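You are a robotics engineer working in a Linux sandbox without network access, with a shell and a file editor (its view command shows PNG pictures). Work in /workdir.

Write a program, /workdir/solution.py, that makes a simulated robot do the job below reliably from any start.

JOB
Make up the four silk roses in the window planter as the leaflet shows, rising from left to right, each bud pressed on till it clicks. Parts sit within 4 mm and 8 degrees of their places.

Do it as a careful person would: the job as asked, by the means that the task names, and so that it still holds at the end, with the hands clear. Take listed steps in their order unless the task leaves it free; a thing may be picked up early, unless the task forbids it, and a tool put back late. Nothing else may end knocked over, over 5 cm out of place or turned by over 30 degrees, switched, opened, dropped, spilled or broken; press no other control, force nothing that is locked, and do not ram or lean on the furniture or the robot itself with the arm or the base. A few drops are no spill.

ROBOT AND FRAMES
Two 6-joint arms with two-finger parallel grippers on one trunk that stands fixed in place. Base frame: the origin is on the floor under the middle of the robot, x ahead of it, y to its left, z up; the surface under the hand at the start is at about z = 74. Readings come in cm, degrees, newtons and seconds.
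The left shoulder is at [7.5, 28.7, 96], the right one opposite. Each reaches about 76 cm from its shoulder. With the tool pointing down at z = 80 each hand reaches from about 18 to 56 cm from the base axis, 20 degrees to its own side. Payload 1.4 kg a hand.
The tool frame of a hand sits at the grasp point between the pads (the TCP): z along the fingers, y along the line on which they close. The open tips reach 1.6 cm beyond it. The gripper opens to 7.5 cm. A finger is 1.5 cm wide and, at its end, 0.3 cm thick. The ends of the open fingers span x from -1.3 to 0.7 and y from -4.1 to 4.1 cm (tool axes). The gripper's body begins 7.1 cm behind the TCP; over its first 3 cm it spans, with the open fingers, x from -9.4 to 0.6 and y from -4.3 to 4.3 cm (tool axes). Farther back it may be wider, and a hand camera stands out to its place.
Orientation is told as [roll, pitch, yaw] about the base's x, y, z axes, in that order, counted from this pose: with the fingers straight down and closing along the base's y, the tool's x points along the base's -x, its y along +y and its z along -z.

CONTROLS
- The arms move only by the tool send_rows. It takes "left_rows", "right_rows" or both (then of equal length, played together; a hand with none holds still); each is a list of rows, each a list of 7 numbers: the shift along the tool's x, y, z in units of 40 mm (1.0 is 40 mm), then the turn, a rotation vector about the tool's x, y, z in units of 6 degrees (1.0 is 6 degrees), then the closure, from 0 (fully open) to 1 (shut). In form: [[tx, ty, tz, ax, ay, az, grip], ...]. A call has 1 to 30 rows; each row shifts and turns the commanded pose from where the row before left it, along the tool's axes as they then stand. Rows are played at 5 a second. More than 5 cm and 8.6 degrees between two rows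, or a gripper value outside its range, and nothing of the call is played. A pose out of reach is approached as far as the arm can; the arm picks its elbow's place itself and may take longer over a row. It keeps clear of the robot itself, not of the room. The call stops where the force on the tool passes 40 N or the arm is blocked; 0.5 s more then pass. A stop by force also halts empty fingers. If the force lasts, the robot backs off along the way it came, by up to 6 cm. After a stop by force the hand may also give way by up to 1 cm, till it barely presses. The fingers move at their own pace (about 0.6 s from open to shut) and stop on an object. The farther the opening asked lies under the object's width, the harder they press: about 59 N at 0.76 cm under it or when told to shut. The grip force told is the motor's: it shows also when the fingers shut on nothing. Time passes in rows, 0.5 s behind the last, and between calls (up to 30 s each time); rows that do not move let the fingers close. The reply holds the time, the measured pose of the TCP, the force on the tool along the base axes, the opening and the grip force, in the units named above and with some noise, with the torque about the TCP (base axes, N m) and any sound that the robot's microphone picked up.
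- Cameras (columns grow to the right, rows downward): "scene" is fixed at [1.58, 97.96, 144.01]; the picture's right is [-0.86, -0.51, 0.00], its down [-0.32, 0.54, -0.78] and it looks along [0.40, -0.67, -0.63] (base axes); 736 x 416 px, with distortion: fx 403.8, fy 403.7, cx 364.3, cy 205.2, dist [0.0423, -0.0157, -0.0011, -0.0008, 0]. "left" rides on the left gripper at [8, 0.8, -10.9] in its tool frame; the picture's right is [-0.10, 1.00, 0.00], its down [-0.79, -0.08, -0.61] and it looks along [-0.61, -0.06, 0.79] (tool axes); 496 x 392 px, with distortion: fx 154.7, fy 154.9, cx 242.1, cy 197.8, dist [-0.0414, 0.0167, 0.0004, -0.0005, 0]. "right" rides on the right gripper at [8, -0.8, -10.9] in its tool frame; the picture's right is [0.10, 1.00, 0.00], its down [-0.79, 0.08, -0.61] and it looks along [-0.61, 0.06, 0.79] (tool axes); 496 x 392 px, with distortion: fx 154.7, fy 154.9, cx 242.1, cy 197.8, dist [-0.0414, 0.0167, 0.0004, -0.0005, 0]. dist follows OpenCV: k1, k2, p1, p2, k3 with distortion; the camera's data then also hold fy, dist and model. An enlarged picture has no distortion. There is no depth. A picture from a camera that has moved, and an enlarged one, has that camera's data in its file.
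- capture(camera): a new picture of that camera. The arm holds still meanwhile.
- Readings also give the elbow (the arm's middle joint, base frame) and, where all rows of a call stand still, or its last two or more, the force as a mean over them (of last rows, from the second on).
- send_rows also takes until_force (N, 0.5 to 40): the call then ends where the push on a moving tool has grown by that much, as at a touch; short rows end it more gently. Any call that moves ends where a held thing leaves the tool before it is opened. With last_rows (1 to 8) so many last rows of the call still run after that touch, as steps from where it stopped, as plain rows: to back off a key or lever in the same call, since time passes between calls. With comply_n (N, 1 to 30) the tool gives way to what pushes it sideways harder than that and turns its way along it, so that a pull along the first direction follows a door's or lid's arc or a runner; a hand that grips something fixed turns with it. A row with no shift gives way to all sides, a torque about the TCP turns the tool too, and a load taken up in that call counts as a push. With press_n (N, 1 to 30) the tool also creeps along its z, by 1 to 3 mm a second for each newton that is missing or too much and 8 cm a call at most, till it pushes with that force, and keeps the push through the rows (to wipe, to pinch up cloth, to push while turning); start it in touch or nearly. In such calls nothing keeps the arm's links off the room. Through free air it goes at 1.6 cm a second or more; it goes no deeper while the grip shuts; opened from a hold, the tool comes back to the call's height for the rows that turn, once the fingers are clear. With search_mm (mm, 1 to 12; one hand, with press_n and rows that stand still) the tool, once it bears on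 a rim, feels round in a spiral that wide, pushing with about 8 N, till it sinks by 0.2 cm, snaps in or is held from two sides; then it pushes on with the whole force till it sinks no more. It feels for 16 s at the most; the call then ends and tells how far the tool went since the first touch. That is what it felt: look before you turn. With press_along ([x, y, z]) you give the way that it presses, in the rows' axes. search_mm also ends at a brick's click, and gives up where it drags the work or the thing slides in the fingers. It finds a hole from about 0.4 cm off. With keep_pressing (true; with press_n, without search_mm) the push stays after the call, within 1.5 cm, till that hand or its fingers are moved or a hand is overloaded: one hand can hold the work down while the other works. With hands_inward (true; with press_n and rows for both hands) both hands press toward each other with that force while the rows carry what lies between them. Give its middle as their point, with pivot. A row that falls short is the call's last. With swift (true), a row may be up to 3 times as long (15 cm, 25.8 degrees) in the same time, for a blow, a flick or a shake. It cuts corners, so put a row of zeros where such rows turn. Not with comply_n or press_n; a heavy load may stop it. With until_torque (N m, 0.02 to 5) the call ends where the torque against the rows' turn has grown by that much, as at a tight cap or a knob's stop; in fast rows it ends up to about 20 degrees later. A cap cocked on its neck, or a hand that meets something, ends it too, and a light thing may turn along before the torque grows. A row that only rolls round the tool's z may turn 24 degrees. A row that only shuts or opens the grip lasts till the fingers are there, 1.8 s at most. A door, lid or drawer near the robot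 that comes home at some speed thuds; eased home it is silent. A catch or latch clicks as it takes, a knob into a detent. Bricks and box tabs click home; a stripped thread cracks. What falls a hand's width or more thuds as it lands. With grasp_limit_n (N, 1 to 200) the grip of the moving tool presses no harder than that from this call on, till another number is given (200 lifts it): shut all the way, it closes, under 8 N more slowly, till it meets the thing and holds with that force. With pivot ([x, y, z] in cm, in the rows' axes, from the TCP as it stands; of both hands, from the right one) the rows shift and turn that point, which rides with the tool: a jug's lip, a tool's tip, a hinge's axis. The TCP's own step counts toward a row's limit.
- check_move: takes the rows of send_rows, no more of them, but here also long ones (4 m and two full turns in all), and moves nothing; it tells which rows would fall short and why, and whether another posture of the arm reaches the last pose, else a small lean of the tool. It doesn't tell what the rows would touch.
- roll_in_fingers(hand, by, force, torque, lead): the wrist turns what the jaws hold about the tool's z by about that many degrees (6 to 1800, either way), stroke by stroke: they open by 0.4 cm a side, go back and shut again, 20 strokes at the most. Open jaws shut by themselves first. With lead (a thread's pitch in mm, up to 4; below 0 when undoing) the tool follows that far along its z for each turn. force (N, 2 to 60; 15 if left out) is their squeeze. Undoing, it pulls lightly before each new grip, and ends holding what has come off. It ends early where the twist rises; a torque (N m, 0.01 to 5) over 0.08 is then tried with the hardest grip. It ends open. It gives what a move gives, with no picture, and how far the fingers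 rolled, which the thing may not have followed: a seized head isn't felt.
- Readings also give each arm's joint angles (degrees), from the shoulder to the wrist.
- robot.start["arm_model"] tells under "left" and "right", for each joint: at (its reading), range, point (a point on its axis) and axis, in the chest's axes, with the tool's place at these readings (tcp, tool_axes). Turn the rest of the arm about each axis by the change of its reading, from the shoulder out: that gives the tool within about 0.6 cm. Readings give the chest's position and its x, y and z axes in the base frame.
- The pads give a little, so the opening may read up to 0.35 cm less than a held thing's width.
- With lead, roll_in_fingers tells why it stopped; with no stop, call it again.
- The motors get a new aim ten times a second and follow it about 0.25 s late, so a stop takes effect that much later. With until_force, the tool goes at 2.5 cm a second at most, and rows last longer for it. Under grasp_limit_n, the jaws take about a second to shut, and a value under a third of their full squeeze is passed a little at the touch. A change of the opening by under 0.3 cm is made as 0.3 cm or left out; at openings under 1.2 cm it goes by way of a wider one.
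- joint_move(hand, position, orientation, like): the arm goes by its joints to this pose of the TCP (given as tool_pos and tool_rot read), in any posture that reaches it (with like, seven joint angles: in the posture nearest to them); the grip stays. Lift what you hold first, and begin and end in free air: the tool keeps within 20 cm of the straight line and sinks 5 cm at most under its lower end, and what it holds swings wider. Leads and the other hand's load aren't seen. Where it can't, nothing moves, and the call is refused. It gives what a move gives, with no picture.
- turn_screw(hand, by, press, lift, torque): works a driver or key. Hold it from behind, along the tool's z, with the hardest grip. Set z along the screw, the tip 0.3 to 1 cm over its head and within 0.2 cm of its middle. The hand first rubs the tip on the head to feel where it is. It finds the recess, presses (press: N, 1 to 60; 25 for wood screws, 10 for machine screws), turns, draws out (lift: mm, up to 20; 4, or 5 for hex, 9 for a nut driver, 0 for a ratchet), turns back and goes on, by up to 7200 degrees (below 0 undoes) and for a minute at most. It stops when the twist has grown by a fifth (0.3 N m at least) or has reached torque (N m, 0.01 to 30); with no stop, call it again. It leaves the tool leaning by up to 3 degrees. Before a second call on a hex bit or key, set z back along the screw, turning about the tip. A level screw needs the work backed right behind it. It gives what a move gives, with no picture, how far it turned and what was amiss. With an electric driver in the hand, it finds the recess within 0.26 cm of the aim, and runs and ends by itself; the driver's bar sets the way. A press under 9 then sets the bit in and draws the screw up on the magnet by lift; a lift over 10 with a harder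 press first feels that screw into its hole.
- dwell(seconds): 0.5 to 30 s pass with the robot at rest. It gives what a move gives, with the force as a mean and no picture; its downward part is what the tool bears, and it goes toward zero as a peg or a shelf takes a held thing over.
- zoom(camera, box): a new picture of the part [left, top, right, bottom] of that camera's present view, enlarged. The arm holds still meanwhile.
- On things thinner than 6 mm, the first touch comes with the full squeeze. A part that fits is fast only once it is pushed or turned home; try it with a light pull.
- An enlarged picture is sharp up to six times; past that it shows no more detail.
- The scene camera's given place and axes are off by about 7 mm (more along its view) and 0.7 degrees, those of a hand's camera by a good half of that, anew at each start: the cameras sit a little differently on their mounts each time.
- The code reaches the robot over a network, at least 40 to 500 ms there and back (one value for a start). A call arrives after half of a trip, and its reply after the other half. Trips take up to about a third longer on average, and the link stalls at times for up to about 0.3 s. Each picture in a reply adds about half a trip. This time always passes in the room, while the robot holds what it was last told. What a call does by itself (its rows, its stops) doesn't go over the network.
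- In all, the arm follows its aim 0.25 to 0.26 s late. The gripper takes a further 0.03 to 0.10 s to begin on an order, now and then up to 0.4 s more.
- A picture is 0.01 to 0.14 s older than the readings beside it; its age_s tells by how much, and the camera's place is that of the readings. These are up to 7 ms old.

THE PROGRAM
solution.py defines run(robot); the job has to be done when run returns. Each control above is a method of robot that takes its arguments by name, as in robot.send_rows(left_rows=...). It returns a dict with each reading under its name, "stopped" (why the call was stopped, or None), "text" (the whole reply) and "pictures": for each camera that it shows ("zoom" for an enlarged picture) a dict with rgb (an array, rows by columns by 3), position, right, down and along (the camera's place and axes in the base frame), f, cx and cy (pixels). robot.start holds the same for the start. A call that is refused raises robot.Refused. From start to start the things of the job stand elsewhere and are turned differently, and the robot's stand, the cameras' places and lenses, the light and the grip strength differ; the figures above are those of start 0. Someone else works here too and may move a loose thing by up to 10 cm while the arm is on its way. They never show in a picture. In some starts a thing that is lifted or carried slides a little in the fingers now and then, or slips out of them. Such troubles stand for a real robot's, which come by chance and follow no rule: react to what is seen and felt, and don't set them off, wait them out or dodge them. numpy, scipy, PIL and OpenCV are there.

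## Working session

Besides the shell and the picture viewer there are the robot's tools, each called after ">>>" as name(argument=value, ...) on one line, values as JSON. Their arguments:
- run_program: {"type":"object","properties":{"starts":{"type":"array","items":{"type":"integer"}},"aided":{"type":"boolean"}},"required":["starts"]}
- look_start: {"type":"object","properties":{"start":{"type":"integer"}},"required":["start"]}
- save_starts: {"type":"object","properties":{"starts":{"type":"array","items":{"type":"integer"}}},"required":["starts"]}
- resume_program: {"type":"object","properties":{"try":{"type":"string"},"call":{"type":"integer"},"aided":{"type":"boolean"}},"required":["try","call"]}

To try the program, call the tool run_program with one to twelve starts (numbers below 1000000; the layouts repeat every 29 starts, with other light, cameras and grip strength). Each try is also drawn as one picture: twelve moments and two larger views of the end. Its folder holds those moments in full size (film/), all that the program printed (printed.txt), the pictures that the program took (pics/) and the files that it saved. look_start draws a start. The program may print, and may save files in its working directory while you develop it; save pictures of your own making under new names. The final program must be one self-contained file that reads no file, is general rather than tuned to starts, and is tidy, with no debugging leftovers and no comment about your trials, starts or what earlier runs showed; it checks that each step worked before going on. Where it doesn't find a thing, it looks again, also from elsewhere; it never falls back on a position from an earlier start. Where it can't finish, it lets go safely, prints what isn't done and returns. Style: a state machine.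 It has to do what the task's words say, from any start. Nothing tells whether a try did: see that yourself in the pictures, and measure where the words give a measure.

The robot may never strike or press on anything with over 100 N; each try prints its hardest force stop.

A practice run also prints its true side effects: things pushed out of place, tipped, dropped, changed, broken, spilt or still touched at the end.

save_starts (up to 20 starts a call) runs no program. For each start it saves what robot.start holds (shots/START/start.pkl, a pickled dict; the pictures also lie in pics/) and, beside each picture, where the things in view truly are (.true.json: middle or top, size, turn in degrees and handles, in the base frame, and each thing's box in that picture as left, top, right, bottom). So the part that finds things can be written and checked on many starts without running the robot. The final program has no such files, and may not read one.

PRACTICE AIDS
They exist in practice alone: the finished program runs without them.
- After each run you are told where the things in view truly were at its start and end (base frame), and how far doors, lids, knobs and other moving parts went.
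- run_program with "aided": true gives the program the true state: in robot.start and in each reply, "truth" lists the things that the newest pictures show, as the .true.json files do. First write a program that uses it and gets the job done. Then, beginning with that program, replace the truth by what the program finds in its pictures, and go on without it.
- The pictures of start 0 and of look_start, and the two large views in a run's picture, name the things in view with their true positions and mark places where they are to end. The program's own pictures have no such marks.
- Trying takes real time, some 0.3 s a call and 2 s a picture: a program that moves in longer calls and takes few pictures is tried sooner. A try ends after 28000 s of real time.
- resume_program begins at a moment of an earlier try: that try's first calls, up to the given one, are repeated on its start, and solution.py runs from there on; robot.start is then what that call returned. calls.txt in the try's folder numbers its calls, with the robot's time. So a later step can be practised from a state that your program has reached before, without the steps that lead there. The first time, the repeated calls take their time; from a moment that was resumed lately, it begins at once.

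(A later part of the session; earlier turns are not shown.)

```bash
cd /workdir; cat src/80_job.py
```

```text
# ---------------------------------------------------------------------------------------------
# The job, as a state machine
# ---------------------------------------------------------------------------------------------

# Postures (degrees) that show the whole table and move every joint widely.
SURVEY_POSTURES = {
    "left": [(40, 15, 80, 65, 20, 35), (55, 25, 70, 65, 15, 80), (60, 10, 85, 75, 0, 0), (35, 30, 60, 80, 5, -35),
             (45, 20, 80, 50, -15, -40), (70, -10, 120, 65, 35, -70), (20, -20, 130, 20, -20, -65),
             (-15, 25, 90, 30, 40, -75), (-45, 20, 80, 70, -35, -85), (-30, -5, 95, 80, -20, -40),
             (-55, 15, 90, 75, -40, 85), (0, -20, 120, 55, 25, 80), (-20, 5, 120, 35, 0, -20),
             (30, 0, 125, 45, 10, 55)],
    "right": [(-70, -15, 125, 80, -40, 80), (-25, 10, 85, 70, 0, 0), (-45, -15, 115, 60, -25, -80),
              (-15, 0, 95, 75, -30, -25), (30, -15, 125, 20, -25, -80), (30, 30, 60, 65, -40, -90),
              (40, 35, 65, 75, 35, -70), (60, -20, 125, 75, 25, -60), (55, 5, 95, 70, 40, 85),
              (45, 5, 110, 15, 30, 75), (35, 30, 65, 75, -5, 75), (20, 40, 85, 35, 0, 0), (0, 15, 115, 35, -10, -30)]}
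PARKED = {"left": np.r_[60 * DEG, TUCKED], "right": np.r_[-40 * DEG, TUCKED]}
TRAVEL_PACE = 3.0
HOLD_SPREAD = [0.06, 0.1, 0.06, 0.15, 0.15, 0.15]
SLIP_SPREAD = [0.2, 0.2, 0.2, 0.25, 0.25, 0.25]
HOLD_SLIPS = np.radians(list(itertools.product((0, 18, -18, 36, -36), (0, 24, -24))))     # tilts and spins in the jaws
PATIENCE = 14                            # setbacks over one part, after which the job is given up


class State(Enum):
    SURVEY = auto()
    CHOOSE = auto()
    SEARCH = auto()
    PICK = auto()
    CARRY = auto()
    SET_DOWN = auto()
    AIM = auto()
    THREAD = auto()
    PRESS = auto()
    STRAIGHTEN = auto()
    RELEASE = auto()
    CHECK = auto()
    RECOVER = auto()
    FINISH = auto()
    DONE = auto()


FITTING = {State.CARRY, State.AIM, State.THREAD, State.PRESS, State.STRAIGHTEN, State.RELEASE, State.CHECK}


class Job:
    """Each state is the method of that name, which returns the next state. A Trouble leads to RECOVER."""

    def __init__(self, robot):
        self.robot, self.arms = robot, [Arm(robot, side) for side in SHOULDER]
        self.arms[0].other, self.arms[1].other = self.arms[::-1]
        self.world = World()
        self.planner = Planner(self.world, self.arms)
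        self.state, self.failed = State.SURVEY, None
        self.arm, self.rose = self.arms[0], 0
        self.part = self.grasp = self.target = None
        self.early = False               # whether the part is only being brought into the open
        self.trail = None                # where the part in work was last known to be
        self.poor_views = []             # places from which the other hand has watched in vain
        self.poor_grasps = []            # poses of the hand in which it has failed to take a part
        self.setbacks = np.zeros(4, int)                            # for each rose, since it last got a part

    def run(self):
        while self.state is not State.DONE:
            checkpoint(self)  #DEV
            try:
                self.state = getattr(self, self.state.name.lower())()
            except (Trouble, self.robot.Refused) as trouble:
                print(f"{self.state.name.lower()}: {trouble}")
                self.setbacks[self.rose] += 1
                self.failed = self.failed if self.state is State.RECOVER else self.state
                excess = self.setbacks[self.rose] - PATIENCE
                self.state = State.RECOVER if excess < 5 else State.FINISH if excess < 8 else State.DONE
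        undone = [str(part) for part in self.world.parts if part.rose is None]
        print(f"Not fitted: {', '.join(undone)}." if undone else "All four roses are made up.")

    def open_steps(self):
        """Rose and pattern of each part that is still to be fitted in the leaflet's present step."""
        counts = [len(self.world.rose(rose)) for rose in range(4)]
        return [(rose, part) for rose, part in enumerate(self.world.parts[4 * min(counts):][:4])
                if counts[rose] == min(counts)]

    def lost(self):
        return [part for part in self.world.parts if part.T is None and part is not self.arm.part]

    def mouth(self):
        return self.world.mouth(self.rose, self.part.shape)[:3, 3]

    # Moves and looks

    def travel(self, arm, q):
        if abs(q - arm.q).max() > DEG:
            path = self.planner.route(arm, q) if self.world.mapped else np.linspace(arm.q, q, 20)[1:]
            if path is None:
                raise Trouble(f"the {arm.side} arm has no free way")
            arm.follow(path, TRAVEL_PACE)

    def park(self, arm):
        self.travel(arm, PARKED[arm.side])

    def approach(self, arm, tool):
        """Travels to a pose of the hand, once the other arm has made way."""
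        if self.planner.in_the_way(arm, tool):
            self.park(arm.other)
        self.travel(arm, arm.model.joints(tool))

    def go_to_see(self, arms, point, distance, slope, tried, **options):
        """Brings one of the arms to where it sees the point well, and returns that arm."""
        for _ in range(4):
            choices = [(*self.planner.viewpoint(arm, point, distance, slope, tried, **options), arm) for arm in arms]
            cost, tool, arm = min(choices, key=lambda choice: choice[0])
            if cost < np.inf:
                arm.closure, eye = 0, (tool @ arm.model.camera_in_tool())[:3, 3]
                note('viewpoint', arm.side, cost, eye - point)  #DEV
                if arm.other in arms and self.planner.in_the_way(arm, tool):
                    self.park(arm.other)
                if (path := self.planner.route(arm, arm.model.joints(tool))) is not None:
                    arm.follow(path, TRAVEL_PACE)
                    return arm
                tried = [*tried, eye, eye]
        raise Trouble("there is no place to look from")

    def watch_rose(self, tool):
        """Lets the other hand watch the rose from the side, past the fingers of the working hand at this pose."""
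        arm, shape, point = self.arm, self.part.shape, self.mouth() + Z
        half, own_sight = shape.grip_width / 2, unit((point - (tool @ arm.model.camera_in_tool())[:3, 3])[:2])
        fingers = [Block(tool, [-1.3, y, -3], [0.6, y + 0.5, 1.6]) for y in (-half - 0.5, half)]

        def drawback(eyes):
            hidden = sum(finger.crossed(eyes[:, None], transform(tool @ arm.hold, shape.marrow)) for finger in fingers)
            alike = (unit((point - eyes)[:, :2]) @ own_sight) ** 2
            return 4 * hidden.mean(1) ** 2 + 1.2 * alike / (1.01 - alike)

        self.go_to_see([arm.other], point, 20, 28 * DEG, self.poor_views, drawback=drawback,
                       but=[self.part, *self.world.rose(self.rose)], other_tool=np.array([tool, arm.tool]))

    def look_around(self, spot, radius, level=TABLE_Z + 3):
        """Views of what lies around the spot at this level, from four sides."""
        spot, views = np.r_[spot[:2], level], []
        for _ in range(4):
            arm = self.go_to_see([arm for arm in self.arms if not arm.part], spot, 14 + 0.7 * radius, 50 * DEG,
                                 tried=[view.eye for view in views])
            views.append(arm.look(spot + lathe([(radius, -3), (radius, 3)]), 0))
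        return views

    def tour(self):
        """Views of the whole table; after a setback, from other places than before."""
        views, turn = [], np.eye(6)[0] * 7 * np.sin(2 * self.setbacks[self.rose])
        for arm in self.arms:
            self.park(arm.other)
            arm.closure = 0
            for q in np.radians(SURVEY_POSTURES[arm.side] + turn):
                if not self.world.mapped or self.planner.gaps(arm, arm.model.tool(q), FULL_OPEN).min() > 2:
                    self.travel(arm, q)
                    views += [arm.zoom(box) for box in WIDE_BOXES]
        return views

    def find_lost(self, views):
        """Looks for the lost parts in the views, and again from nearby wherever their colours show."""
        self.world.find_parts(views, self.lost())
        for colour in {part.colour for part in self.lost()}:
            for spot in self.world.unexplained(views, colour)[:2]:
                if any(part.colour == colour for part in self.lost()):
                    note('closer', colour, spot)  #DEV
                    self.world.find_parts(views + self.look_around(spot, 8), self.lost(), least=0.45)

    def find_on_roses(self):
        """Looks whether lost parts of the present step sit on the roses."""
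        for rose, pattern in self.open_steps():
            if part := next((part for part in self.lost() if part.like(pattern)), None):
                seat = self.planner.seats(part, rose)[0]
                middle = transform(seat, part.shape.middle)
                views = self.look_around(middle, 6, middle[2])
                fit = max((self.world.fit_loose(part.shape, part.colour, T, views) for T in seat @ SPINS[:15]),
                          key=lambda fit: fit.merit)
                note('on rose', rose, fit, (fit.T - seat)[:3, 3])  #DEV
                if fit.agreement > 0.55 and norm((fit.T - seat)[:3, 3]) < 1:
                    part.T = fit.T

    def see_hold(self, views):
        """Measures how the part sits in the fingers, from the hand's own view and any others."""
        arm, part = self.arm, self.part
        views = [self.world.clean(view, transform(arm.held, part.shape.marrow), [part.colour]) for view in views]
        hold, tool = arm.hold, arm.tool
        best = first = locate(part.shape.pieces(part.colour, hold), tool, views[0], HOLD_SPREAD[:3])
        for tilt, spin in HOLD_SLIPS if first.agreement < 0.75 else ():
            slipped = turned(about(1, tilt), 0.8 * Z) @ arm.hold @ spun(spin)
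            fit = fit_outline(part.shape.pieces(part.colour, slipped), tool, views[:1], SLIP_SPREAD, 0.8, 9)
            if fit.merit > 1.3 * best.merit and (fit.agreement > 0.8 or first.agreement < 0.4):
                best, hold = fit, inverse(tool) @ fit.T @ slipped
                note('slipped', tilt / DEG, spin / DEG, fit)  #DEV
        T = measure(part.shape.pieces(part.colour, hold), arm.tool, views, HOLD_SPREAD)
        if T is None:
            raise Trouble(f"the {part} doesn't show in the hand")
        note('hold', rotvec((inverse(arm.tool) @ T @ hold @ inverse(arm.hold))[:3, :3]) / DEG, 'at', transform(inverse(arm.tool) @ T @ hold, max(part.shape.grip_heights) * Z), arm.opening)  #DEV
        arm.hold = inverse(arm.tool) @ T @ hold

    def see_planter(self, arm):
        return self.world.confirm_planter(arm.look(transform(self.world.planter.T, SOCKETS), 3))

    def let_go(self, lift):
        arm, tool = self.arm, self.arm.tool
        self.part.T, arm.part = arm.held, None
        self.trail = self.part.middle
        arm.relax()
        arm.open(self.part.shape.open_width)
        arm.rise(tool, lift)

    # States

    def survey(self):
        """Calibrates the arms and maps the table."""
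        world, models, views = self.world, [arm.model for arm in self.arms], self.tour()
        agreeing, spots = calibrate_arms(models, views)
        note('agreeing', agreeing)  #DEV
        if agreeing < 200:
            raise Trouble("the pictures have too little in common")
        level = levelling(spots)
        for model in models:
            own = [view for view in views if view.model is model]
            model.move_world(level)
            balance_white(model, own)
            own[0].refresh()
            calibrate_fingers(model, [own[::2], own[1::2]])
        for view in views:
            view.refresh()
        world.find_leaflet(transform(level, spots))
        world.find_rack(views)
        world.find_planter(views)
        if not world.mapped:
            raise Trouble("the leaflet, the rack or the planter doesn't show")
        world.find_trays(views)
        self.find_lost(views)
        world.find_room()
        return State.CHOOSE

    def choose(self):
        """Chooses the next part, the hand that takes it, and the grasp. A troublesome part waits for its fellows.

        Before the first stem goes in, parts that the roses would shut in are brought into the open.
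        """
        world, steps = self.world, [step for step in self.open_steps() if self.setbacks[step[0]] < PATIENCE]
        if not steps:
            return State.FINISH
        early = [] if any(part.rose is not None for part in world.parts) else self.planner.shut_in()
        early = [(rose, part) for rose, part in early if self.setbacks[rose] < PATIENCE // 2]
        self.rose, pattern = min(early or steps, key=lambda step: self.setbacks[step[0]] // 4)
        self.early, parts = bool(early), [pattern] if early else world.loose_like(pattern, self.rose)
        if not parts:
            raise Trouble(f"no {pattern} is to be seen")
        cost, self.part, self.arm, self.grasp = self.planner.best_grasp(parts, self.rose, self.poor_grasps, self.early)
        note('choose', self.part, self.part.middle, 'tilt', angle_between(self.part.T[:3, 2], Z) / DEG, self.arm.side, cost)  #DEV
        if cost == np.inf:
            self.trail, self.part.T = self.part.middle, None
            raise Trouble(f"no hand can take the {self.part}")
        return State.PICK

    def search(self):
        """Looks for the planter if it has been moved, and for lost parts: where they were, then everywhere."""
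        world = self.world
        if not world.planter_sure:
            world.find_planter(self.look_around(world.planter.T[:3, 3], 24))
            if not world.planter_sure:
                raise Trouble("the planter doesn't show")
        if self.arm.part:
            return State.CARRY
        if self.lost() and self.trail is not None:
            self.find_lost(self.look_around(self.trail, 15))
        if self.lost():
            self.find_lost(self.tour())
        self.find_on_roses()
        return State.CHOOSE

    def pick(self):
        """Comes down on the part, looking at it on the way, grips it and lifts it."""
        arm, part, shape, planned = self.arm, self.part, self.part.shape, self.part.T @ self.grasp
        lift = HOVER if self.world.perch(part) is None else shape.hover
        self.trail, self.poor_views, arm.clicked = part.middle, [], False
        self.poor_grasps.append(planned)

        def grasp_in_sight():
            if not self.world.confirm(part, arm.look(transform(part.T, shape.skin), 1.5)):
                raise Trouble(f"the {part} is no longer where it was")
            return shifted(planned, transform(part.T @ self.grasp - planned, Z))

        arm.closure = 1 - shape.open_width / FULL_OPEN
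        self.approach(arm, raised(planned, HOVER))
        if not self.see_planter(arm):
            raise Trouble("the planter is no longer where it was")
        tool = grasp_in_sight()
        for attempt, tolerance in enumerate((0.25, 0.35, 0.6)):
            arm.poise(raised(tool, 0.6 * HOVER), 0.2)
            arm.line(tool if attempt else grasp_in_sight(), 0.5)
            tool = grasp_in_sight()
            note('at grasp', (arm.tool - tool)[:3, 3])  #DEV
            if norm((tool - arm.tool)[:3, 3]) < tolerance:
                break
        else:
            raise Trouble(f"the hand doesn't get down to the {part}")
        arm.grip(shape.grip_force)
        note('gripped', arm.opening, (inverse(part.T @ self.grasp) @ arm.tool)[:3, 3])  #DEV
        if not arm.spans(part):
            part.T = None
            raise Trouble(f"the fingers have missed the {part}")
        arm.part, arm.hold, part.T = part, inverse(arm.tool) @ part.T, None
        arm.rise(arm.tool, lift)
        self.see_hold([arm.look(transform(arm.held, shape.skin), 1.5)])
        self.poor_grasps.pop()
        return State.CARRY

    def carry(self):
        """Brings the part over its rose, where the other hand watches, or else over a free spot."""
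        arm, part, setbacks = self.arm, self.part, self.setbacks[self.rose]
        aside = self.early or len(self.poor_views) > 2 or setbacks >= PATIENCE
        self.target, final = self.planner.best_place(arm, self.rose, aside)
        note('carry', final, self.target[:3, 3], self.target[:3, 2], arm.model.joints(self.target @ inverse(arm.hold)) / DEG)  #DEV
        if not final:
            self.approach(arm, raised(self.target @ inverse(arm.hold), HOVER))
            return State.SET_DOWN
        hover = shifted(self.target, part.shape.hover * Z) @ inverse(arm.hold)
        rise = next((rise for rise in (6, 4, 2) if arm.model.slack(shifted(hover, rise * Z)) > 4 * DEG), 0.5)
        self.approach(arm, shifted(hover, rise * Z))
        if not self.see_planter(arm):
            raise Trouble("the planter is no longer where it was")
        self.watch_rose(hover)
        arm.poise(hover, 0.3)
        return State.AIM

    def set_down(self):
        """Sets the part down on the table, by touch, and checks where it stands."""
        arm, part = self.arm, self.part
        arm.poise(shifted(self.target, 2 * Z) @ inverse(arm.hold), 0.3)
        for height in (-0.3, -0.6, -0.9, -1.3, -1.7, -2.2):
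            lag = arm.lower(shifted(self.target, height * Z))
            note('down', height, lag, arm.force)  #DEV
            if lag > 0.9 or 0.45 < lag < 0.3 - height:
                break
        self.let_go(HOVER)
        if not self.world.confirm(part, arm.look(transform(part.T, part.shape.skin), 2.0)):
            raise Trouble(f"the {part} has not stayed as it was set down")
        self.setbacks[self.rose] += 1
        return State.CHOOSE

    def aim(self):
        """Lines the part up with its socket or stem, both seen in the same two pictures."""
        arm, part, world = self.arm, self.part, self.world
        for _ in range(4):
            points = np.vstack([transform(arm.held, part.shape.skin), self.mouth() - 3 * Z])
            views = [hand.look(points, 1.5) for hand in (arm, arm.other)]
            self.see_hold(views)
            offset = world.rose_offset(self.rose, part, arm.held, views)
            if offset is None:
                raise Trouble(f"the place for the {part} doesn't show")
            seats, R = shifted(self.planner.seats(part, self.rose), offset), arm.held[:3, :3]
            self.target = seats[(seats[:, :3, 0] @ R[:, 0]).argmax()]
            if part.shape is not SPRIG:
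                self.target[:3, :3] = swing(R[:, 2], Z) @ R
            hover = shifted(self.target, part.shape.hover * Z)
            shift, turn = norm((hover - arm.held)[:3, 3]), norm(rotvec(hover[:3, :3].T @ R))
            note('aim off', (hover - arm.held)[:3, 3], turn / DEG)  #DEV
            arm.poise(hover @ inverse(arm.hold), 0.09)
            if shift < 0.8 and turn < 5 * DEG:
                return State.THREAD
        raise Trouble(f"the {part} can't be lined up")

    def thread(self):
        """Lowers the part onto its seat in steps. Where it lags it is caught, and a tremble may free it."""
        arm, depth = self.arm, self.part.shape.depth
        for height in [*(h for h in depth - np.array([0.7, 1.3, 2.2, 4.2, 6.2]) if h > 0.2), -0.3]:
            goal = shifted(self.target, height * Z)
            lag = arm.lower(goal)
            note('thread', height - depth, (arm.held - goal)[:3, 3], arm.force)  #DEV
            if min(lag, height + lag) > 0.45:
                lag = arm.lower(goal, settle=True)
                note(' tremble', (arm.held - goal)[:3, 3], arm.force)  #DEV
            if lag > 1.0:
                break
        if height + lag > 0.45:
            raise Trouble(f"the {self.part} is caught {height + lag:.1f} cm above its seat")
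        return State.PRESS if self.part.shape is BUD else State.RELEASE

    def press(self):
        """Presses the bud down, harder and harder, till it clicks."""
        arm = self.arm
        arm.goal = arm.q
        for force in range(12, 28, 3):
            if not arm.clicked:
                arm.push(-force * Z)
                note('press', force, (arm.held - self.target)[:3, 3], arm.force, arm.opening)  #DEV
        return State.STRAIGHTEN if arm.clicked else State.RELEASE

    def straighten(self):
        """Turns the finished rose by its bud till the leaves point as they should."""
        arm, sprig = self.arm, self.world.rose(self.rose)[1]
        for _ in range(3):
            views = [hand.look(transform(sprig.T, SPRIG.skin), 1.5) for hand in (arm, arm.other)]
            twist = self.world.twist(self.rose, sprig, views)
            if abs(twist) < 3.5 * DEG:
                break
            tool = turned(about(2, -twist), arm.held[:3, 3]) @ arm.tool
            if arm.model.slack(shifted(tool, np.outer([0, BUD.hover], Z))).min() < 2 * DEG:
                break
            arm.line(tool, 0.5)
        return State.RELEASE

    def release(self):
        self.let_go(self.part.shape.hover)
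        self.poor_views = []
        return State.CHECK

    def check(self):
        """Checks that the part sits where it should; if it doesn't, it counts as loose and is taken anew."""
        arm, part, world = self.arm, self.part, self.world
        part.T = seat = pose(self.target[:3, :3], self.planner.seats(part, self.rose)[0, :3, 3])
        if self.poor_views:
            self.watch_rose(arm.tool)
        points = transform(seat, part.shape.skin)
        views = [hand.look(np.vstack([points, seat[:3, 3] - 3 * Z, self.mouth()]), 1.5) for hand in (arm, arm.other)]
        if self.poor_views and part.shape.leaves:
            part.T = seat @ spun(world.twist(self.rose, part, views))
        offset = world.rose_offset(self.rose, part, part.T, views)
        T = measure(above(part.pieces(), TABLE_Z + PLANTER_HEIGHT - seat[2, 3]), part.T,
                    [world.clean(view, points, [part.colour], [part, *world.rose(self.rose)]) for view in views],
                    [0.05, 0.05, 0.15, 0.15, 0.15, 0.15])
        note('sits', offset, None if T is None else rotvec(T[:3, :3] @ seat[:3, :3].T) / DEG)  #DEV
        if not (part.shape is BUD and arm.clicked):
            if offset is None or T is None:
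                raise Trouble(f"the {part} doesn't show on its seat")
            turn = norm(rotvec(T[:3, :3] @ seat[:3, :3].T) * [1, 1, part.shape is SPRIG])
            if part.shape is BUD or norm(offset) > 0.6 or turn > 7 * DEG:
                part.T = T
                self.setbacks[self.rose] += 1
                return State.CHOOSE
        part.rose, self.setbacks[self.rose], self.trail = self.rose, 0, None
        return State.CHOOSE

    def recover(self):
        """Takes stock after a setback, lifts the hand clear, and goes on from what is known."""
        arm, part, world = self.arm, self.part, self.world
        given_up = self.setbacks[self.rose] >= PATIENCE
        if self.failed is State.SURVEY:
            return State.DONE if self.setbacks[self.rose] > 2 else State.SURVEY
        on_rose = self.failed in FITTING and norm(arm.held[:2, 3] - self.mouth()[:2]) < 2.5
        self.poor_views.append(arm.other.model.camera(arm.other.q)[:3, 3])
        if arm.part:
            arm.grip(part.shape.grip_force)
            if arm.opening < 0.15:
                self.trail, arm.part = arm.held[:3, 3], None
        if arm.part and on_rose and arm.clicked:
            return State.STRAIGHTEN if self.failed in (State.THREAD, State.PRESS) else State.RELEASE
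        if part and not arm.part:
            arm.open(max(part.shape.open_width, arm.opening))
        arm.relax()
        if self.failed is State.PICK:
            arm.rise(arm.tool, self.trail[2] + part.shape.height / 2 + HOVER - arm.tool[2, 3])
        elif on_rose or self.failed is State.SET_DOWN:
            arm.rise(arm.tool, (self.target - arm.held)[2, 3] + max(part.shape.hover, 3))
        if on_rose and not arm.part:
            if len(self.poor_views) < 4:
                return State.CHECK
            part.T = None
        planter_there = world.planter_sure and all(self.see_planter(hand) for hand in self.arms)
        if not given_up and (not planter_there or self.lost()):
            return State.SEARCH
        return State.CARRY if arm.part else State.CHOOSE

    def finish(self):
        """Parks the arms. Anything still held is first brought as low as it goes, and let go there."""
        arm = self.arm
        if arm.part:
            tools = shifted(arm.tool, np.arange(0, -40, -0.5)[:, None] * Z)
            room = np.c_[self.planner.gaps(arm, tools, arm.opening), arm.model.slack(tools) / (6 * DEG),
                         self.world.clearance(transform(tools @ arm.hold, arm.part.shape.marrow))].min(1)
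            arm.line(tools[(room[1:] < 0.3).argmax()])
            self.let_go(HOVER)
        self.park(arm.other)
        self.park(arm)
        return State.DONE


def run(robot):
    Job(robot).run()
```

```bash
cd /workdir; cat src/60_arm.py src/70_plan.py
```

```text
# ---------------------------------------------------------------------------------------------
# Moving an arm
# ---------------------------------------------------------------------------------------------

class Trouble(Exception):
    """A step has not worked."""


TREMBLE = np.outer([0, 2.2, -2.0, 1.8, -1.6, 1.45, -1.3, 1.15, -1.0, 0.8, -0.6, 0], [1, 1, -1, 1, 1, 1])
STIFFNESS = np.array([80.0, 80.0, 80.0, 10.0, 10.0, 10.0])            # N m per radian
MOST_GIVE = 22 * DEG                     # how far a joint's aim may lead it in a push
STROKE = np.r_[np.linspace(0.1, 1, 10), 1, 1, np.linspace(1, 0, 10)]
PICTURE, PICTURE_CENTRE, FOCAL_LENGTH = np.array([496, 392]), np.array([245, 197]), 153.0
WIDE_BOXES = ([0, 10, 248, 206], [248, 10, 496, 206])


def dead_band(side, q):
    """How far friction holds each joint back; it grows with the joint's load."""
    load = abs(gravity_torques(side, q))
    return np.minimum([0.2, 0.07, 0.05, 0.2, 0.3, 0.32] + load * [0, 0.076, 0.068, 0.3, 0.3, 0], 1.05) * DEG


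def raised(tools, height):
    """The hand so far above these poses; close to the robot it also backs away from the deck."""
    away = np.clip(DECK.high[0] + 6.5 - tools[..., 0, 3:], 0, np.maximum(0.8 * (height - 1.2), 0))
    return shifted(tools, height * Z + away * X)


class Arm:
    """One arm, moved by the true poses of its hand. It leads its aim by what friction holds back."""

    def __init__(self, robot, side):
        self.robot, self.side, self.model = robot, side, ArmModel(side)
        self.other = None
        self.read(robot.start)
        self.goal = self.aim = self.q    # the joint readings that are wanted, and those that are commanded
        self.closure = 1 - self.opening / FULL_OPEN
        self.part = self.hold = None     # what the hand holds, and its pose in the tool frame
        self.clicked = False

    def read(self, reply):
        R = Rotation.from_euler("xyz", reply[f"{self.side}_tool_rot"], degrees=True).as_matrix() @ TOOL_DOWN
        self.q = joints_for(self.side, pose(R, reply[f"{self.side}_tool_pos"]))
        self.force = np.array(reply.get(f"{self.side}_mean force", reply[f"{self.side}_ft_force"]))  #DEV
        self.opening = reply[f"{self.side}_gripper_width"]

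    @property
    def tool(self):
        return self.model.tool(self.q)

    @property
    def held(self):
        return self.tool @ self.hold

    def play(self, aims, **options):
        path = np.array([self.aim, *aims])
        steps = inverse(forward(self.side, path[:-1])) @ forward(self.side, path[1:])
        long = np.flatnonzero((norm(steps[:, :3, 3]) > 4.9) | (norm(rotvec(steps[:, :3, :3])) > 8.4 * DEG))
        aims = np.insert(path[1:], long, (path[long] + path[long + 1]) / 2, axis=0)
        for first in range(0, len(aims), 30):
            poses = forward(self.side, np.array([self.aim, *aims[first:first + 30]]))
            steps = inverse(poses[:-1]) @ poses[1:]
            rows = np.c_[steps[:, :3, 3] / 4, rotvec(steps[:, :3, :3]) / (6 * DEG),
                         np.full(len(steps), np.clip(self.closure, 0, 1))]
            reply = self.robot.send_rows(**{f"{self.side}_rows": rows.tolist()}, **options)
            self.aim = aims[first + len(rows) - 1]
            self.read(reply)
            self.other.read(reply)
            self.clicked |= any(sound in str(reply.get("heard")) for sound in ("click", "snap"))
            if reply["stopped"] or "out of reach" in reply["text"]:
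                self.goal = self.aim = self.q
                raise Trouble(f"the {self.side} arm was stopped: {reply['stopped'] or 'out of reach'}")

    def follow(self, path, pace, settle=False):
        """Goes through joint readings at about pace (cm a row); with settle it ends in a fading tremble."""
        path = np.array([self.goal, *path])
        poses = forward(self.side, path)
        steps = inverse(poses[:-1]) @ poses[1:]
        turns = np.maximum(norm(rotvec(steps[:, :3, :3])), abs(np.diff(path, axis=0)).max(1))
        way = np.r_[0, np.cumsum(np.maximum(norm(steps[:, :3, 3]), turns / (1.8 * DEG)) + 1e-9)]
        s = np.linspace(0, 1, int(way[-1] / pace) + 2)
        s = s - 0.3 * np.sin(2 * np.pi * s) / (2 * np.pi)
        rows = np.array([np.interp(s * way[-1], way, joint) for joint in path.T]).T
        leads = np.clip(np.diff(rows, axis=0) / (0.06 * DEG), -1, 1)
        bands, self.goal = dead_band(self.side, rows[1:]), path[-1]
        self.play([*rows[1:] + leads * bands, *(self.goal + TREMBLE * bands[-1] if settle else ())])

    def line(self, T, pace=1.0, settle=False):
        self.follow(self.model.joints(straight(self.model.tool(self.goal), T)), pace, settle)

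    def poise(self, T, tolerance):
        """Brings the hand to T through free air. Trembling frees the joints, and so shows where the aim truly is."""
        for _ in range(3):
            self.line(T, settle=True)
            tip = self.hold[:3, 3] if self.part else np.zeros(3)
            note('poise', transform(self.tool - T, tip))  #DEV
            if norm(transform(self.tool - T, tip)) < tolerance:
                break
            self.goal = self.aim = self.aim + np.clip(0.7 * (self.q - self.aim), -3 * DEG, 3 * DEG)

    def rise(self, start, height):
        """Goes up from the pose start by so much, or as far as it reaches."""
        tools = raised(start, np.arange(0.4, height + 0.4, 0.4)[:, None])
        if len(tools) and (reached := self.model.slack(tools) > DEG).any():
            self.follow(self.model.joints(tools[reached]), 1.0)

    def lower(self, T, settle=False):
        """Brings the held part gently toward T and returns how far above it the part stays."""
        self.line(T @ inverse(self.hold), 0.3, settle)
        return (self.held - T)[2, 3]

    def push(self, force):
        """Leads the aim beyond the goal and back, so far that the hand, held up there, pushes with this force (N)."""
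        tips = transform(self.model.tool(self.goal + np.r_[np.zeros((1, 6)), 1e-4 * np.eye(6)]), self.hold[:3, 3])
        torques = (tips[1:] - tips[0]) / 1e-4 @ force / 100
        give = torques * (1 / STIFFNESS + self.model.errors[6:12])
        give *= MOST_GIVE / max(abs(give).max(), MOST_GIVE)
        give += np.tanh(torques / 0.2) * dead_band(self.side, self.goal) / 2
        self.play(self.goal + np.outer(STROKE, give))

    def relax(self):
        """Takes the aim back to where the hand is, so that it pushes on nothing."""
        self.goal = self.q
        self.play(np.linspace(self.aim, self.goal, int(abs(self.goal - self.aim).max() / DEG) + 2)[1:])

    def grip(self, force):
        self.closure = 1.0
        self.play([self.aim] * 2, grasp_limit_n=force)

    def spans(self, part):
        """Whether the fingers are as far apart as they are on the part; a fallen one may be held where it is slimmer."""
        shape = part.shape
        least = shape.grip_width if part.T[2, 2] > 0.7 else 2 * shape.radius_at(min(shape.grip_heights))
        return max(least - 0.7, 0.15) < self.opening < shape.grip_width + 0.45

    def open(self, width):
        self.closure = 1 - width / FULL_OPEN
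        self.play([self.aim] * 2)

    def zoom(self, box):
        picture = self.robot.zoom(camera=self.side, box=[int(round(b)) for b in box])["pictures"]["zoom"]
        return View(self.model, picture, self.opening, (self.other.model, self.other.q, self.other.opening))

    def look(self, points, margin):
        """An enlarged picture of the points and of so much around them."""
        local = transform(inverse(self.model.camera(self.q)), points)
        pixels = local[:, :2] / np.maximum(local[:, 2:], 1) * FOCAL_LENGTH + PICTURE_CENTRE
        needed = np.ptp(pixels, axis=0) + 2 * margin * FOCAL_LENGTH / max(local[:, 2].mean(), 1)
        size = PICTURE * np.clip((needed / PICTURE).max(), 1 / 6, 0.7)
        corner = np.clip((pixels.min(0) + pixels.max(0) - size) / 2, 0, PICTURE - size)
        return self.zoom([*corner, *corner + size])


# ---------------------------------------------------------------------------------------------
# Planning: free ways, viewpoints and grasps
# ---------------------------------------------------------------------------------------------

SPINS = spun(np.arange(30) * 12 * DEG)
GRIP_POINTS = {(-0.25, 0, 0.8): 0.0, (-0.05, 0, 1.25): 3.0}           # in the tool frame, each with its cost
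TUCKED = np.array([-20, 110, 60, 0, 0]) * DEG
HOVER = 6.0                              # how high a hand waits over a grasp
REGRASP_COST = 4.0
FINGER_BEADS = 44


def hand_beads(opening):
    """Balls (centre in the tool frame, radius) that fill the fingers, the gripper and the camera."""
    heights, back, front, _ = np.array(FINGER_SECTIONS[::-1]).T
    beads = []
    for z, count in ((1.45, 3), (0.9, 3), (0.2, 3), (-0.7, 3), (-1.8, 3), (-3.2, 3), (-5.2, 4)):
        r = 0.15 + 0.15 * (1.45 - z)
        across = np.linspace(np.interp(z, heights, back) + r, np.interp(z, heights, front) - r, count)
        beads += [(x, side * (opening / 2 + r), z, r) for x in across for side in (-1, 1)]
    beads += [(x, y, -8.3, 2.2) for x in (-7.8, -4.4, -1.0) for y in (-2.8, 0, 2.8)]
    beads += [(-4.4, 0, z, 3.6) for z in (-12, -16.5)] + [(x, 0, -12, 1.0) for x in (0.3, 1.8, 3.3, 4.8, 6.3)]
    return np.array(beads + [(8.65, 0, -11.9, 1.9)])


def body_beads(model, tools, opening):
    """Centres and radii of balls that fill the whole arm, for each pose of its hand."""
    shoulder, elbow, pitch, _, _ = link_frames(model.side, model.posture(tools), model.flaws)
    hand = hand_beads(opening)
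    links = [transform(shoulder, np.outer([15, 20.5, 26], Z)), transform(elbow, np.outer([7, 13, 19, 25], Z)),
             transform(pitch, [(0, 0, 4), (-4, 0, WRIST_LINK), (-7.5, 0, WRIST_LINK)])]
    return np.concatenate([transform(tools, hand[:, :3]), *links], -2), np.r_[hand[:, 3], np.full(10, 4.2)]


def own_gaps(model, tools):
    """The room between the hand and the robot's body, both truly and as the robot reckons it from its readings."""
    shoulder, *_, read = link_frames(model.side, model.posture(tools) - model.errors[:6])
    beads, upper_arm = hand_beads(FULL_OPEN), Block(np.eye(4), [-4.7, -4.7, 0], [4.7, 4.7, UPPER_ARM], 4.7)
    distances = [block.distance(transform(hand, beads[:, :3])) for block in ROBOT_BLOCKS for hand in (read, tools)]
    distances.append(upper_arm.distance(transform(inverse(shoulder) @ read, beads[:, :3])))
    return (np.min(distances, 0) - beads[:, 3]).min(-1, keepdims=True) - 1.0


def seat_spins(shape):
    """The turns, against the planter, with which a part may sit on its rose."""
    return SPINS[::15] @ spun(LEAF_HEADING) if shape is SPRIG else SPINS


@functools.cache
def grasps_of(shape):
    """Poses of the hand in the part's frame, by spin and by kind, and what each costs (infinite: it won't do)."""
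    kinds = [(pose(R, height * Z - R @ point), cost + extra) for height, extra in shape.grip_heights.items()
             for point, cost in GRIP_POINTS.items() for R in about(1, np.arange(-180, 180, 9) * DEG) @ TOOL_DOWN]
    spins, costs = SPINS, np.tile([cost for _, cost in kinds], (len(SPINS), 1))
    if shape is CALYX:                   # the pads take it by its sepals' tips, most surely by three
        tips = 1.8 * about(2, np.arange(5) * 72 * DEG)[:, :, 1] @ SPINS[:, :3, :3]
        x, y = tips[..., 0], tips[..., 1]
        touched = (y > y.max(1, keepdims=True) - 0.05) | (y < y.min(1, keepdims=True) + 0.05)
        spins = SPINS @ pose(np.eye(3), np.outer(np.mean(x, 1, where=touched), X))
        costs[touched.sum(1) < 3] += 3.5
    grasps = spins[:, None] @ np.array([grasp for grasp, _ in kinds])
    jutting = shape.skin[norm(shape.skin[:, :2]) > shape.grip_width / 2 + 0.17]
    if len(jutting):
        beads = hand_beads(shape.grip_width)
        gaps = cKDTree(jutting).query(transform(grasps, beads[:, :3]), distance_upper_bound=4)[0] - beads[:, 3]
        costs += np.where(gaps.min(-1) > 0.1, 30 * np.maximum(0.45 - gaps.min(-1), 0), np.inf)
    return grasps, costs


class Planner:
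    def __init__(self, world, arms):
        self.world, self.arms, self.random = world, arms, np.random.default_rng(0)

    def clearance(self, arm, points, other_tool=None, **options):
        """How far the points are from all things and, given the pose of its hand, from the other arm."""
        gaps = self.world.clearance(points, **options)
        if other_tool is not None:
            centres, radii = body_beads(arm.other.model, other_tool, arm.other.opening)
            distances, nearest = cKDTree(centres.reshape(-1, 3)).query(points, distance_upper_bound=14)
            gaps = np.minimum(gaps, distances - 1.7 * radii[nearest % len(radii)])
        return gaps

    def gaps(self, arm, tools, opening, **options):
        """The room around each ball of the arm, for each pose of its hand."""
        centres, radii = body_beads(arm.model, tools, opening)
        return np.concatenate([self.clearance(arm, centres, **options) - radii, own_gaps(arm.model, tools)], -1)

    def in_the_way(self, arm, tool):
        """Whether the other arm stands near the direct way to this pose of the hand."""
        centres, radii = body_beads(arm.model, arm.model.tool(np.linspace(arm.q, arm.model.joints(tool), 9)[2:]), FULL_OPEN)
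        others, _ = body_beads(arm.other.model, arm.other.tool, FULL_OPEN)
        return (cKDTree(others).query(centres)[0] - radii).min() < 11

    def route(self, arm, goal):
        """Joint readings along a free way to the goal, over raised postures where need be; None if there is none."""
        def detours(q):
            tucked = np.r_[q[0], TUCKED]
            raised = shifted(arm.model.tool(q), np.outer([4, 9, 16], Z))
            return [q, *arm.model.joints(raised)[arm.model.slack(raised) > DEG], (q + tucked) / 2, tucked,
                    *(q - np.outer([10, 22, 35], np.eye(6)[1]) * DEG)]

        def steps(a, b):
            return np.linspace(a, b, int(abs(a - b).max() / (2 * DEG)) + 2)[1:]

        def room(path):
            tools = arm.model.tool(path)
            gaps = self.gaps(arm, tools, arm.opening, other_tool=arm.other.tool).min(1)
            if arm.part:
                load = transform(tools @ arm.hold, arm.part.shape.marrow)
                gaps = np.minimum(gaps, self.clearance(arm, load, other_tool=arm.other.tool).min(1))
            return gaps

        def cost(a, b):
            gaps = room(steps(a, b))
            return len(gaps) + 2 * (np.maximum(3.5 - gaps, 0) ** 2).sum() + 500 * np.maximum(0.6 - gaps, 0).sum()

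        starts, ends = ([(cost(q, via), via) for via in detours(q)] for q in (arm.q, goal))
        pairs = [(out + back, a, b) for out, a in starts for back, b in ends]
        least, path = np.inf, None
        for known, a, b in sorted(pairs, key=lambda pair: pair[0]):
            if known + len(steps(a, b)) < least and (total := known + cost(a, b)) < least:
                least, path = total, np.concatenate([steps(arm.q, a), steps(a, b), steps(b, goal)])
        gaps = room(path)
        return path if gaps.min() > min(gaps[0], gaps[-1], 0) - 0.3 else None

    def viewpoint(self, arm, point, distance, slope, tried, drawback=None, but=(), other_tool=None):
        """Cost and pose of the hand for a clear look down at the point, at about this distance and slope.

        The look is to differ from those from the places tried; drawback tells what else each place costs.
        """
        low, high = [-np.pi, slope - 15 * DEG, 1, -50 * DEG, 0], [np.pi, slope + 20 * DEG, 2.6, 50 * DEG, 80 * DEG]
        bearing, dip, stretch, turn, pitch = self.random.uniform(low, high, (16000, 5)).T
        eyes = point - (distance * stretch)[:, None] * (about(2, bearing) @ about(1, dip) @ X)
        R, camera = about(2, bearing + turn) @ about(1, -pitch) @ TOOL_DOWN, arm.model.camera_in_tool()
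        tools = pose(R, eyes - R @ camera[:3, 3])
        local = transform(inverse(tools @ camera), point)
        column, row = local[:, :2].T / np.maximum(local[:, 2], 1e-3)
        usable = (abs(column) < 0.8) & (row > -0.85) & (row < -0.4) & (arm.model.slack(tools) > 5 * DEG)
        tools, eyes, costs = tools[usable], eyes[usable], (1.5 * stretch + ((dip - slope) / (25 * DEG)) ** 2)[usable]
        for eye in tried:
            costs += 2.5 * np.exp(-(angle_between(eyes - point, eye - point) / (25 * DEG)) ** 2)
        other_tool = arm.other.tool if other_tool is None else other_tool
        lines = point + unit(eyes - point)[:, None] * np.r_[-12:0:3, 3:distance:1.5][:, None]
        costs += 0.6 * np.clip(2.5 - self.clearance(arm, lines, other_tool, but=but), 0, 2.5).sum(1)
        costs += drawback(eyes) if drawback else 0
        costs[self.gaps(arm, tools, FULL_OPEN, other_tool=other_tool).min(1) < 2.5] = np.inf
        return (costs.min(), tools[costs.argmin()]) if usable.any() else (np.inf, None)

    def hand_costs(self, arm, tools, opening, lift, but=()):
        """What it costs to come down from so high to each pose of the hand; infinite where it can't be done."""
        costs = np.full(tools.shape[:-2], np.inf)
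        slack = np.minimum(arm.model.slack(tools), arm.model.slack(raised(tools, lift)))
        usable = (slack > 1.5 * DEG) & (tools[..., 2, 2] < 0.1)
        tools = tools[usable]
        eyes = transform(tools, arm.model.camera_in_tool()[:3, 3]) + Z
        unseen = sum(block.crossed(eyes, transform(tools, Z)) for block in (self.world.planter, self.world.rack, DECK_SHADE))
        gaps = self.gaps(arm, tools, opening, but=but, lift=lift, far=6.0)
        for height in np.linspace(0, lift, 5)[1:]:
            close = gaps[:, -1] < 6
            gaps[close, -1:] = np.minimum(gaps[close, -1:], own_gaps(arm.model, raised(tools[close], height)))
        gaps[:, FINGER_BEADS:] -= 0.3
        tight = np.where(gaps.min(1) > -0.2, 10 * (np.maximum(0.7 - gaps, 0) ** 3).sum(1), np.inf)
        strained = 8 * DEG / slack[usable] + (4 * DEG / slack[usable]) ** 2
        costs[usable] = strained + (tools[:, 2, 1] / 0.35) ** 2 + 2 * unseen + tight
        return costs

    def fitting_costs(self, arm, part, rose, tools):
        """The same at the part's seat. A hand that leans outward sees best, but its soft wrist can't press far out."""
        costs = self.hand_costs(arm, tools, part.shape.open_width, part.shape.hover, [part, *self.world.rose(rose)[:1]])
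        lean = np.arctan2(-tools[..., 2, 0], -tools[..., 2, 2]) / DEG
        costs += np.where(lean > -12, ((lean - 32) / 20) ** 2 + (np.minimum(lean, 0) / 7) ** 2, np.inf)
        if part.shape is BUD:
            lever = norm(tools[..., :2, :3] @ (WRIST_TO_TCP + (WRIST_LINK + 0.8) * Z))
            costs += 0.2 * np.maximum(lever - 8.5, 0) ** 2
        return costs

    def seats(self, part, rose):
        return self.world.mouth(rose, part.shape) @ shifted(seat_spins(part.shape), -part.shape.depth * Z)

    def grasp_costs(self, part, T, but=()):
        """By arm, spin and kind, the cost of each grasp of the part at T."""
        grasps, own = grasps_of(part.shape)
        costs = np.array([own, own])
        for arm, cost in zip(self.arms, costs):
            cost[own < np.inf] += self.hand_costs(arm, T @ grasps[own < np.inf], part.shape.open_width, HOVER, but)
        return costs

    def direct_costs(self, part, rose):
        """By arm, spin and kind of grasp, the cost of fitting the part to the rose."""
        tools = self.seats(part, rose)[0] @ grasps_of(part.shape)[0]
        costs = np.array([self.fitting_costs(arm, part, rose, tools) for arm in self.arms])
        return best_of_alike(costs, len(seat_spins(part.shape)))

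    def rests(self, part, direct, lying):
        """Poses in which the part may be set down, the cost from each on, and that of each grasp by way of them."""
        shape, poses, costs = part.shape, [], []
        own, count = np.nan_to_num(grasps_of(shape)[1], posinf=1e3), len(seat_spins(shape))
        for spot in self.world.free_spots(part, 6) if shape not in STEMS else ():
            for tilt in (0, np.pi)[:1 + lying]:
                T = shifted(turned(about(0, tilt), shape.middle), spot)
                first = self.grasp_costs(part, T, [part])
                poses += list(T @ SPINS)
                costs += [np.roll(first - own, -k, 1) + own for k in range(len(SPINS))]
        for spot in self.world.free_spots(part, 4) if lying or shape in STEMS else ():
            for R in SPINS[::3, :3, :3] @ shape.lying:
                T = pose(R, spot - R @ shape.middle * [1, 1, 0] - (shape.skin @ R[2]).min() * Z)
                poses += list(T @ SPINS[::len(SPINS) // count])
                costs += [self.grasp_costs(part, T, [part])] * count
        poses, costs = np.array(poses), best_of_alike(np.array(costs), count)
        costs[self.world.clearance(transform(poses, shape.marrow), [part], table=False).min(1) < 1.2] = np.inf
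        by_rest = np.inf
        for _ in range(3):
            onward = (costs + np.minimum(direct, by_rest)).min((1, 2, 3)) + REGRASP_COST
            by_rest = (costs + onward[:, None, None, None]).min(0)
        return poses, onward, by_rest

    def shut_in(self):
        """Each loose part that will be far harder to reach once the roses stand, with the rose that it may go on."""
        later = Planner(copy.copy(self.world), self.arms)
        later.world.parts = []
        for index, part in enumerate(self.world.parts):
            if part.T is not None and part.shape not in STEMS:
                later.world.parts.append(part)
                if (cost := later.grasp_costs(part, part.T).min() - 5) > 0:
                    if cost > self.grasp_costs(part, part.T).min():
                        yield index % 4, part
                later.world.parts.pop()
            later.world.parts.append(replace(part, T=later.seats(part, index % 4)[0], rose=index % 4))

    def best_grasp(self, parts, rose, tried, aside):
        """Cost, part, arm and grasp for bringing one of these like parts to the rose, with aside by way of the table.

        The hand's pose is to differ from those tried.
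        """
        direct, plans = self.direct_costs(parts[0], rose), []
        here = {part: self.grasp_costs(part, part.T) for part in parts}
        for part, tool in itertools.product(parts, tried):
            change = inverse(tool) @ part.T @ grasps_of(part.shape)[0] - np.eye(4)
            here[part] += 4 * np.exp(-((change / [0.5, 0.5, 0.5, 3]) ** 2).sum((-1, -2)))
        for regrasp, lying in ((False, False), (True, False), (True, True))[aside:]:
            for part in parts:
                costs = here[part] + (self.rests(part, direct, lying)[2] if regrasp else direct)
                side, spin, kind = np.unravel_index(costs.argmin(), costs.shape)
                plans.append((costs.min(), part, self.arms[side], grasps_of(part.shape)[0][spin, kind]))
            best = min(plans, key=lambda plan: plan[0])
            if best[0] < here[best[1]].min() + direct.min() + REGRASP_COST * (1 + 2 * regrasp):
                break
        return best

    def best_place(self, arm, rose, aside):
        """The pose to which the held part goes next, and whether that is its seat on the rose (never with aside)."""
        part, grasp = arm.part, inverse(arm.hold)
        seats, direct = self.seats(part, rose), self.direct_costs(part, rose)
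        costs = self.fitting_costs(arm, part, rose, seats @ grasp)
        best = np.inf if aside else costs.min() - 1, seats[costs.argmin()], True
        for lying in (False, True):
            if best[0] < direct.min() + REGRASP_COST * (1 + 2 * lying):
                break
            poses, onward, _ = self.rests(part, direct, lying)
            beads = hand_beads(part.shape.open_width)
            drops = np.maximum(TABLE_Z + 0.2 - (transform(poses @ grasp, beads[:, :3])[..., 2] - beads[:, 3]).min(1), 0)
            poses = shifted(poses, np.outer(drops, Z))
            costs = np.minimum(onward, 1e3) + 30 * drops
            costs += self.hand_costs(arm, poses @ grasp, part.shape.open_width, HOVER)
            best = min(best, (costs.min(), poses[costs.argmin()], False), key=lambda place: place[0])
        if best[0] == np.inf:
            raise Trouble(f"there is no place for the {part}")
        return best[1:]


def best_of_alike(costs, count):
    """For costs by spin and kind, the least among the count spins that come to the same."""
    folded = costs.reshape(*costs.shape[:-2], count, -1, costs.shape[-1])
    return np.broadcast_to(folded.min(-3, keepdims=True), folded.shape).reshape(costs.shape).copy()
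```

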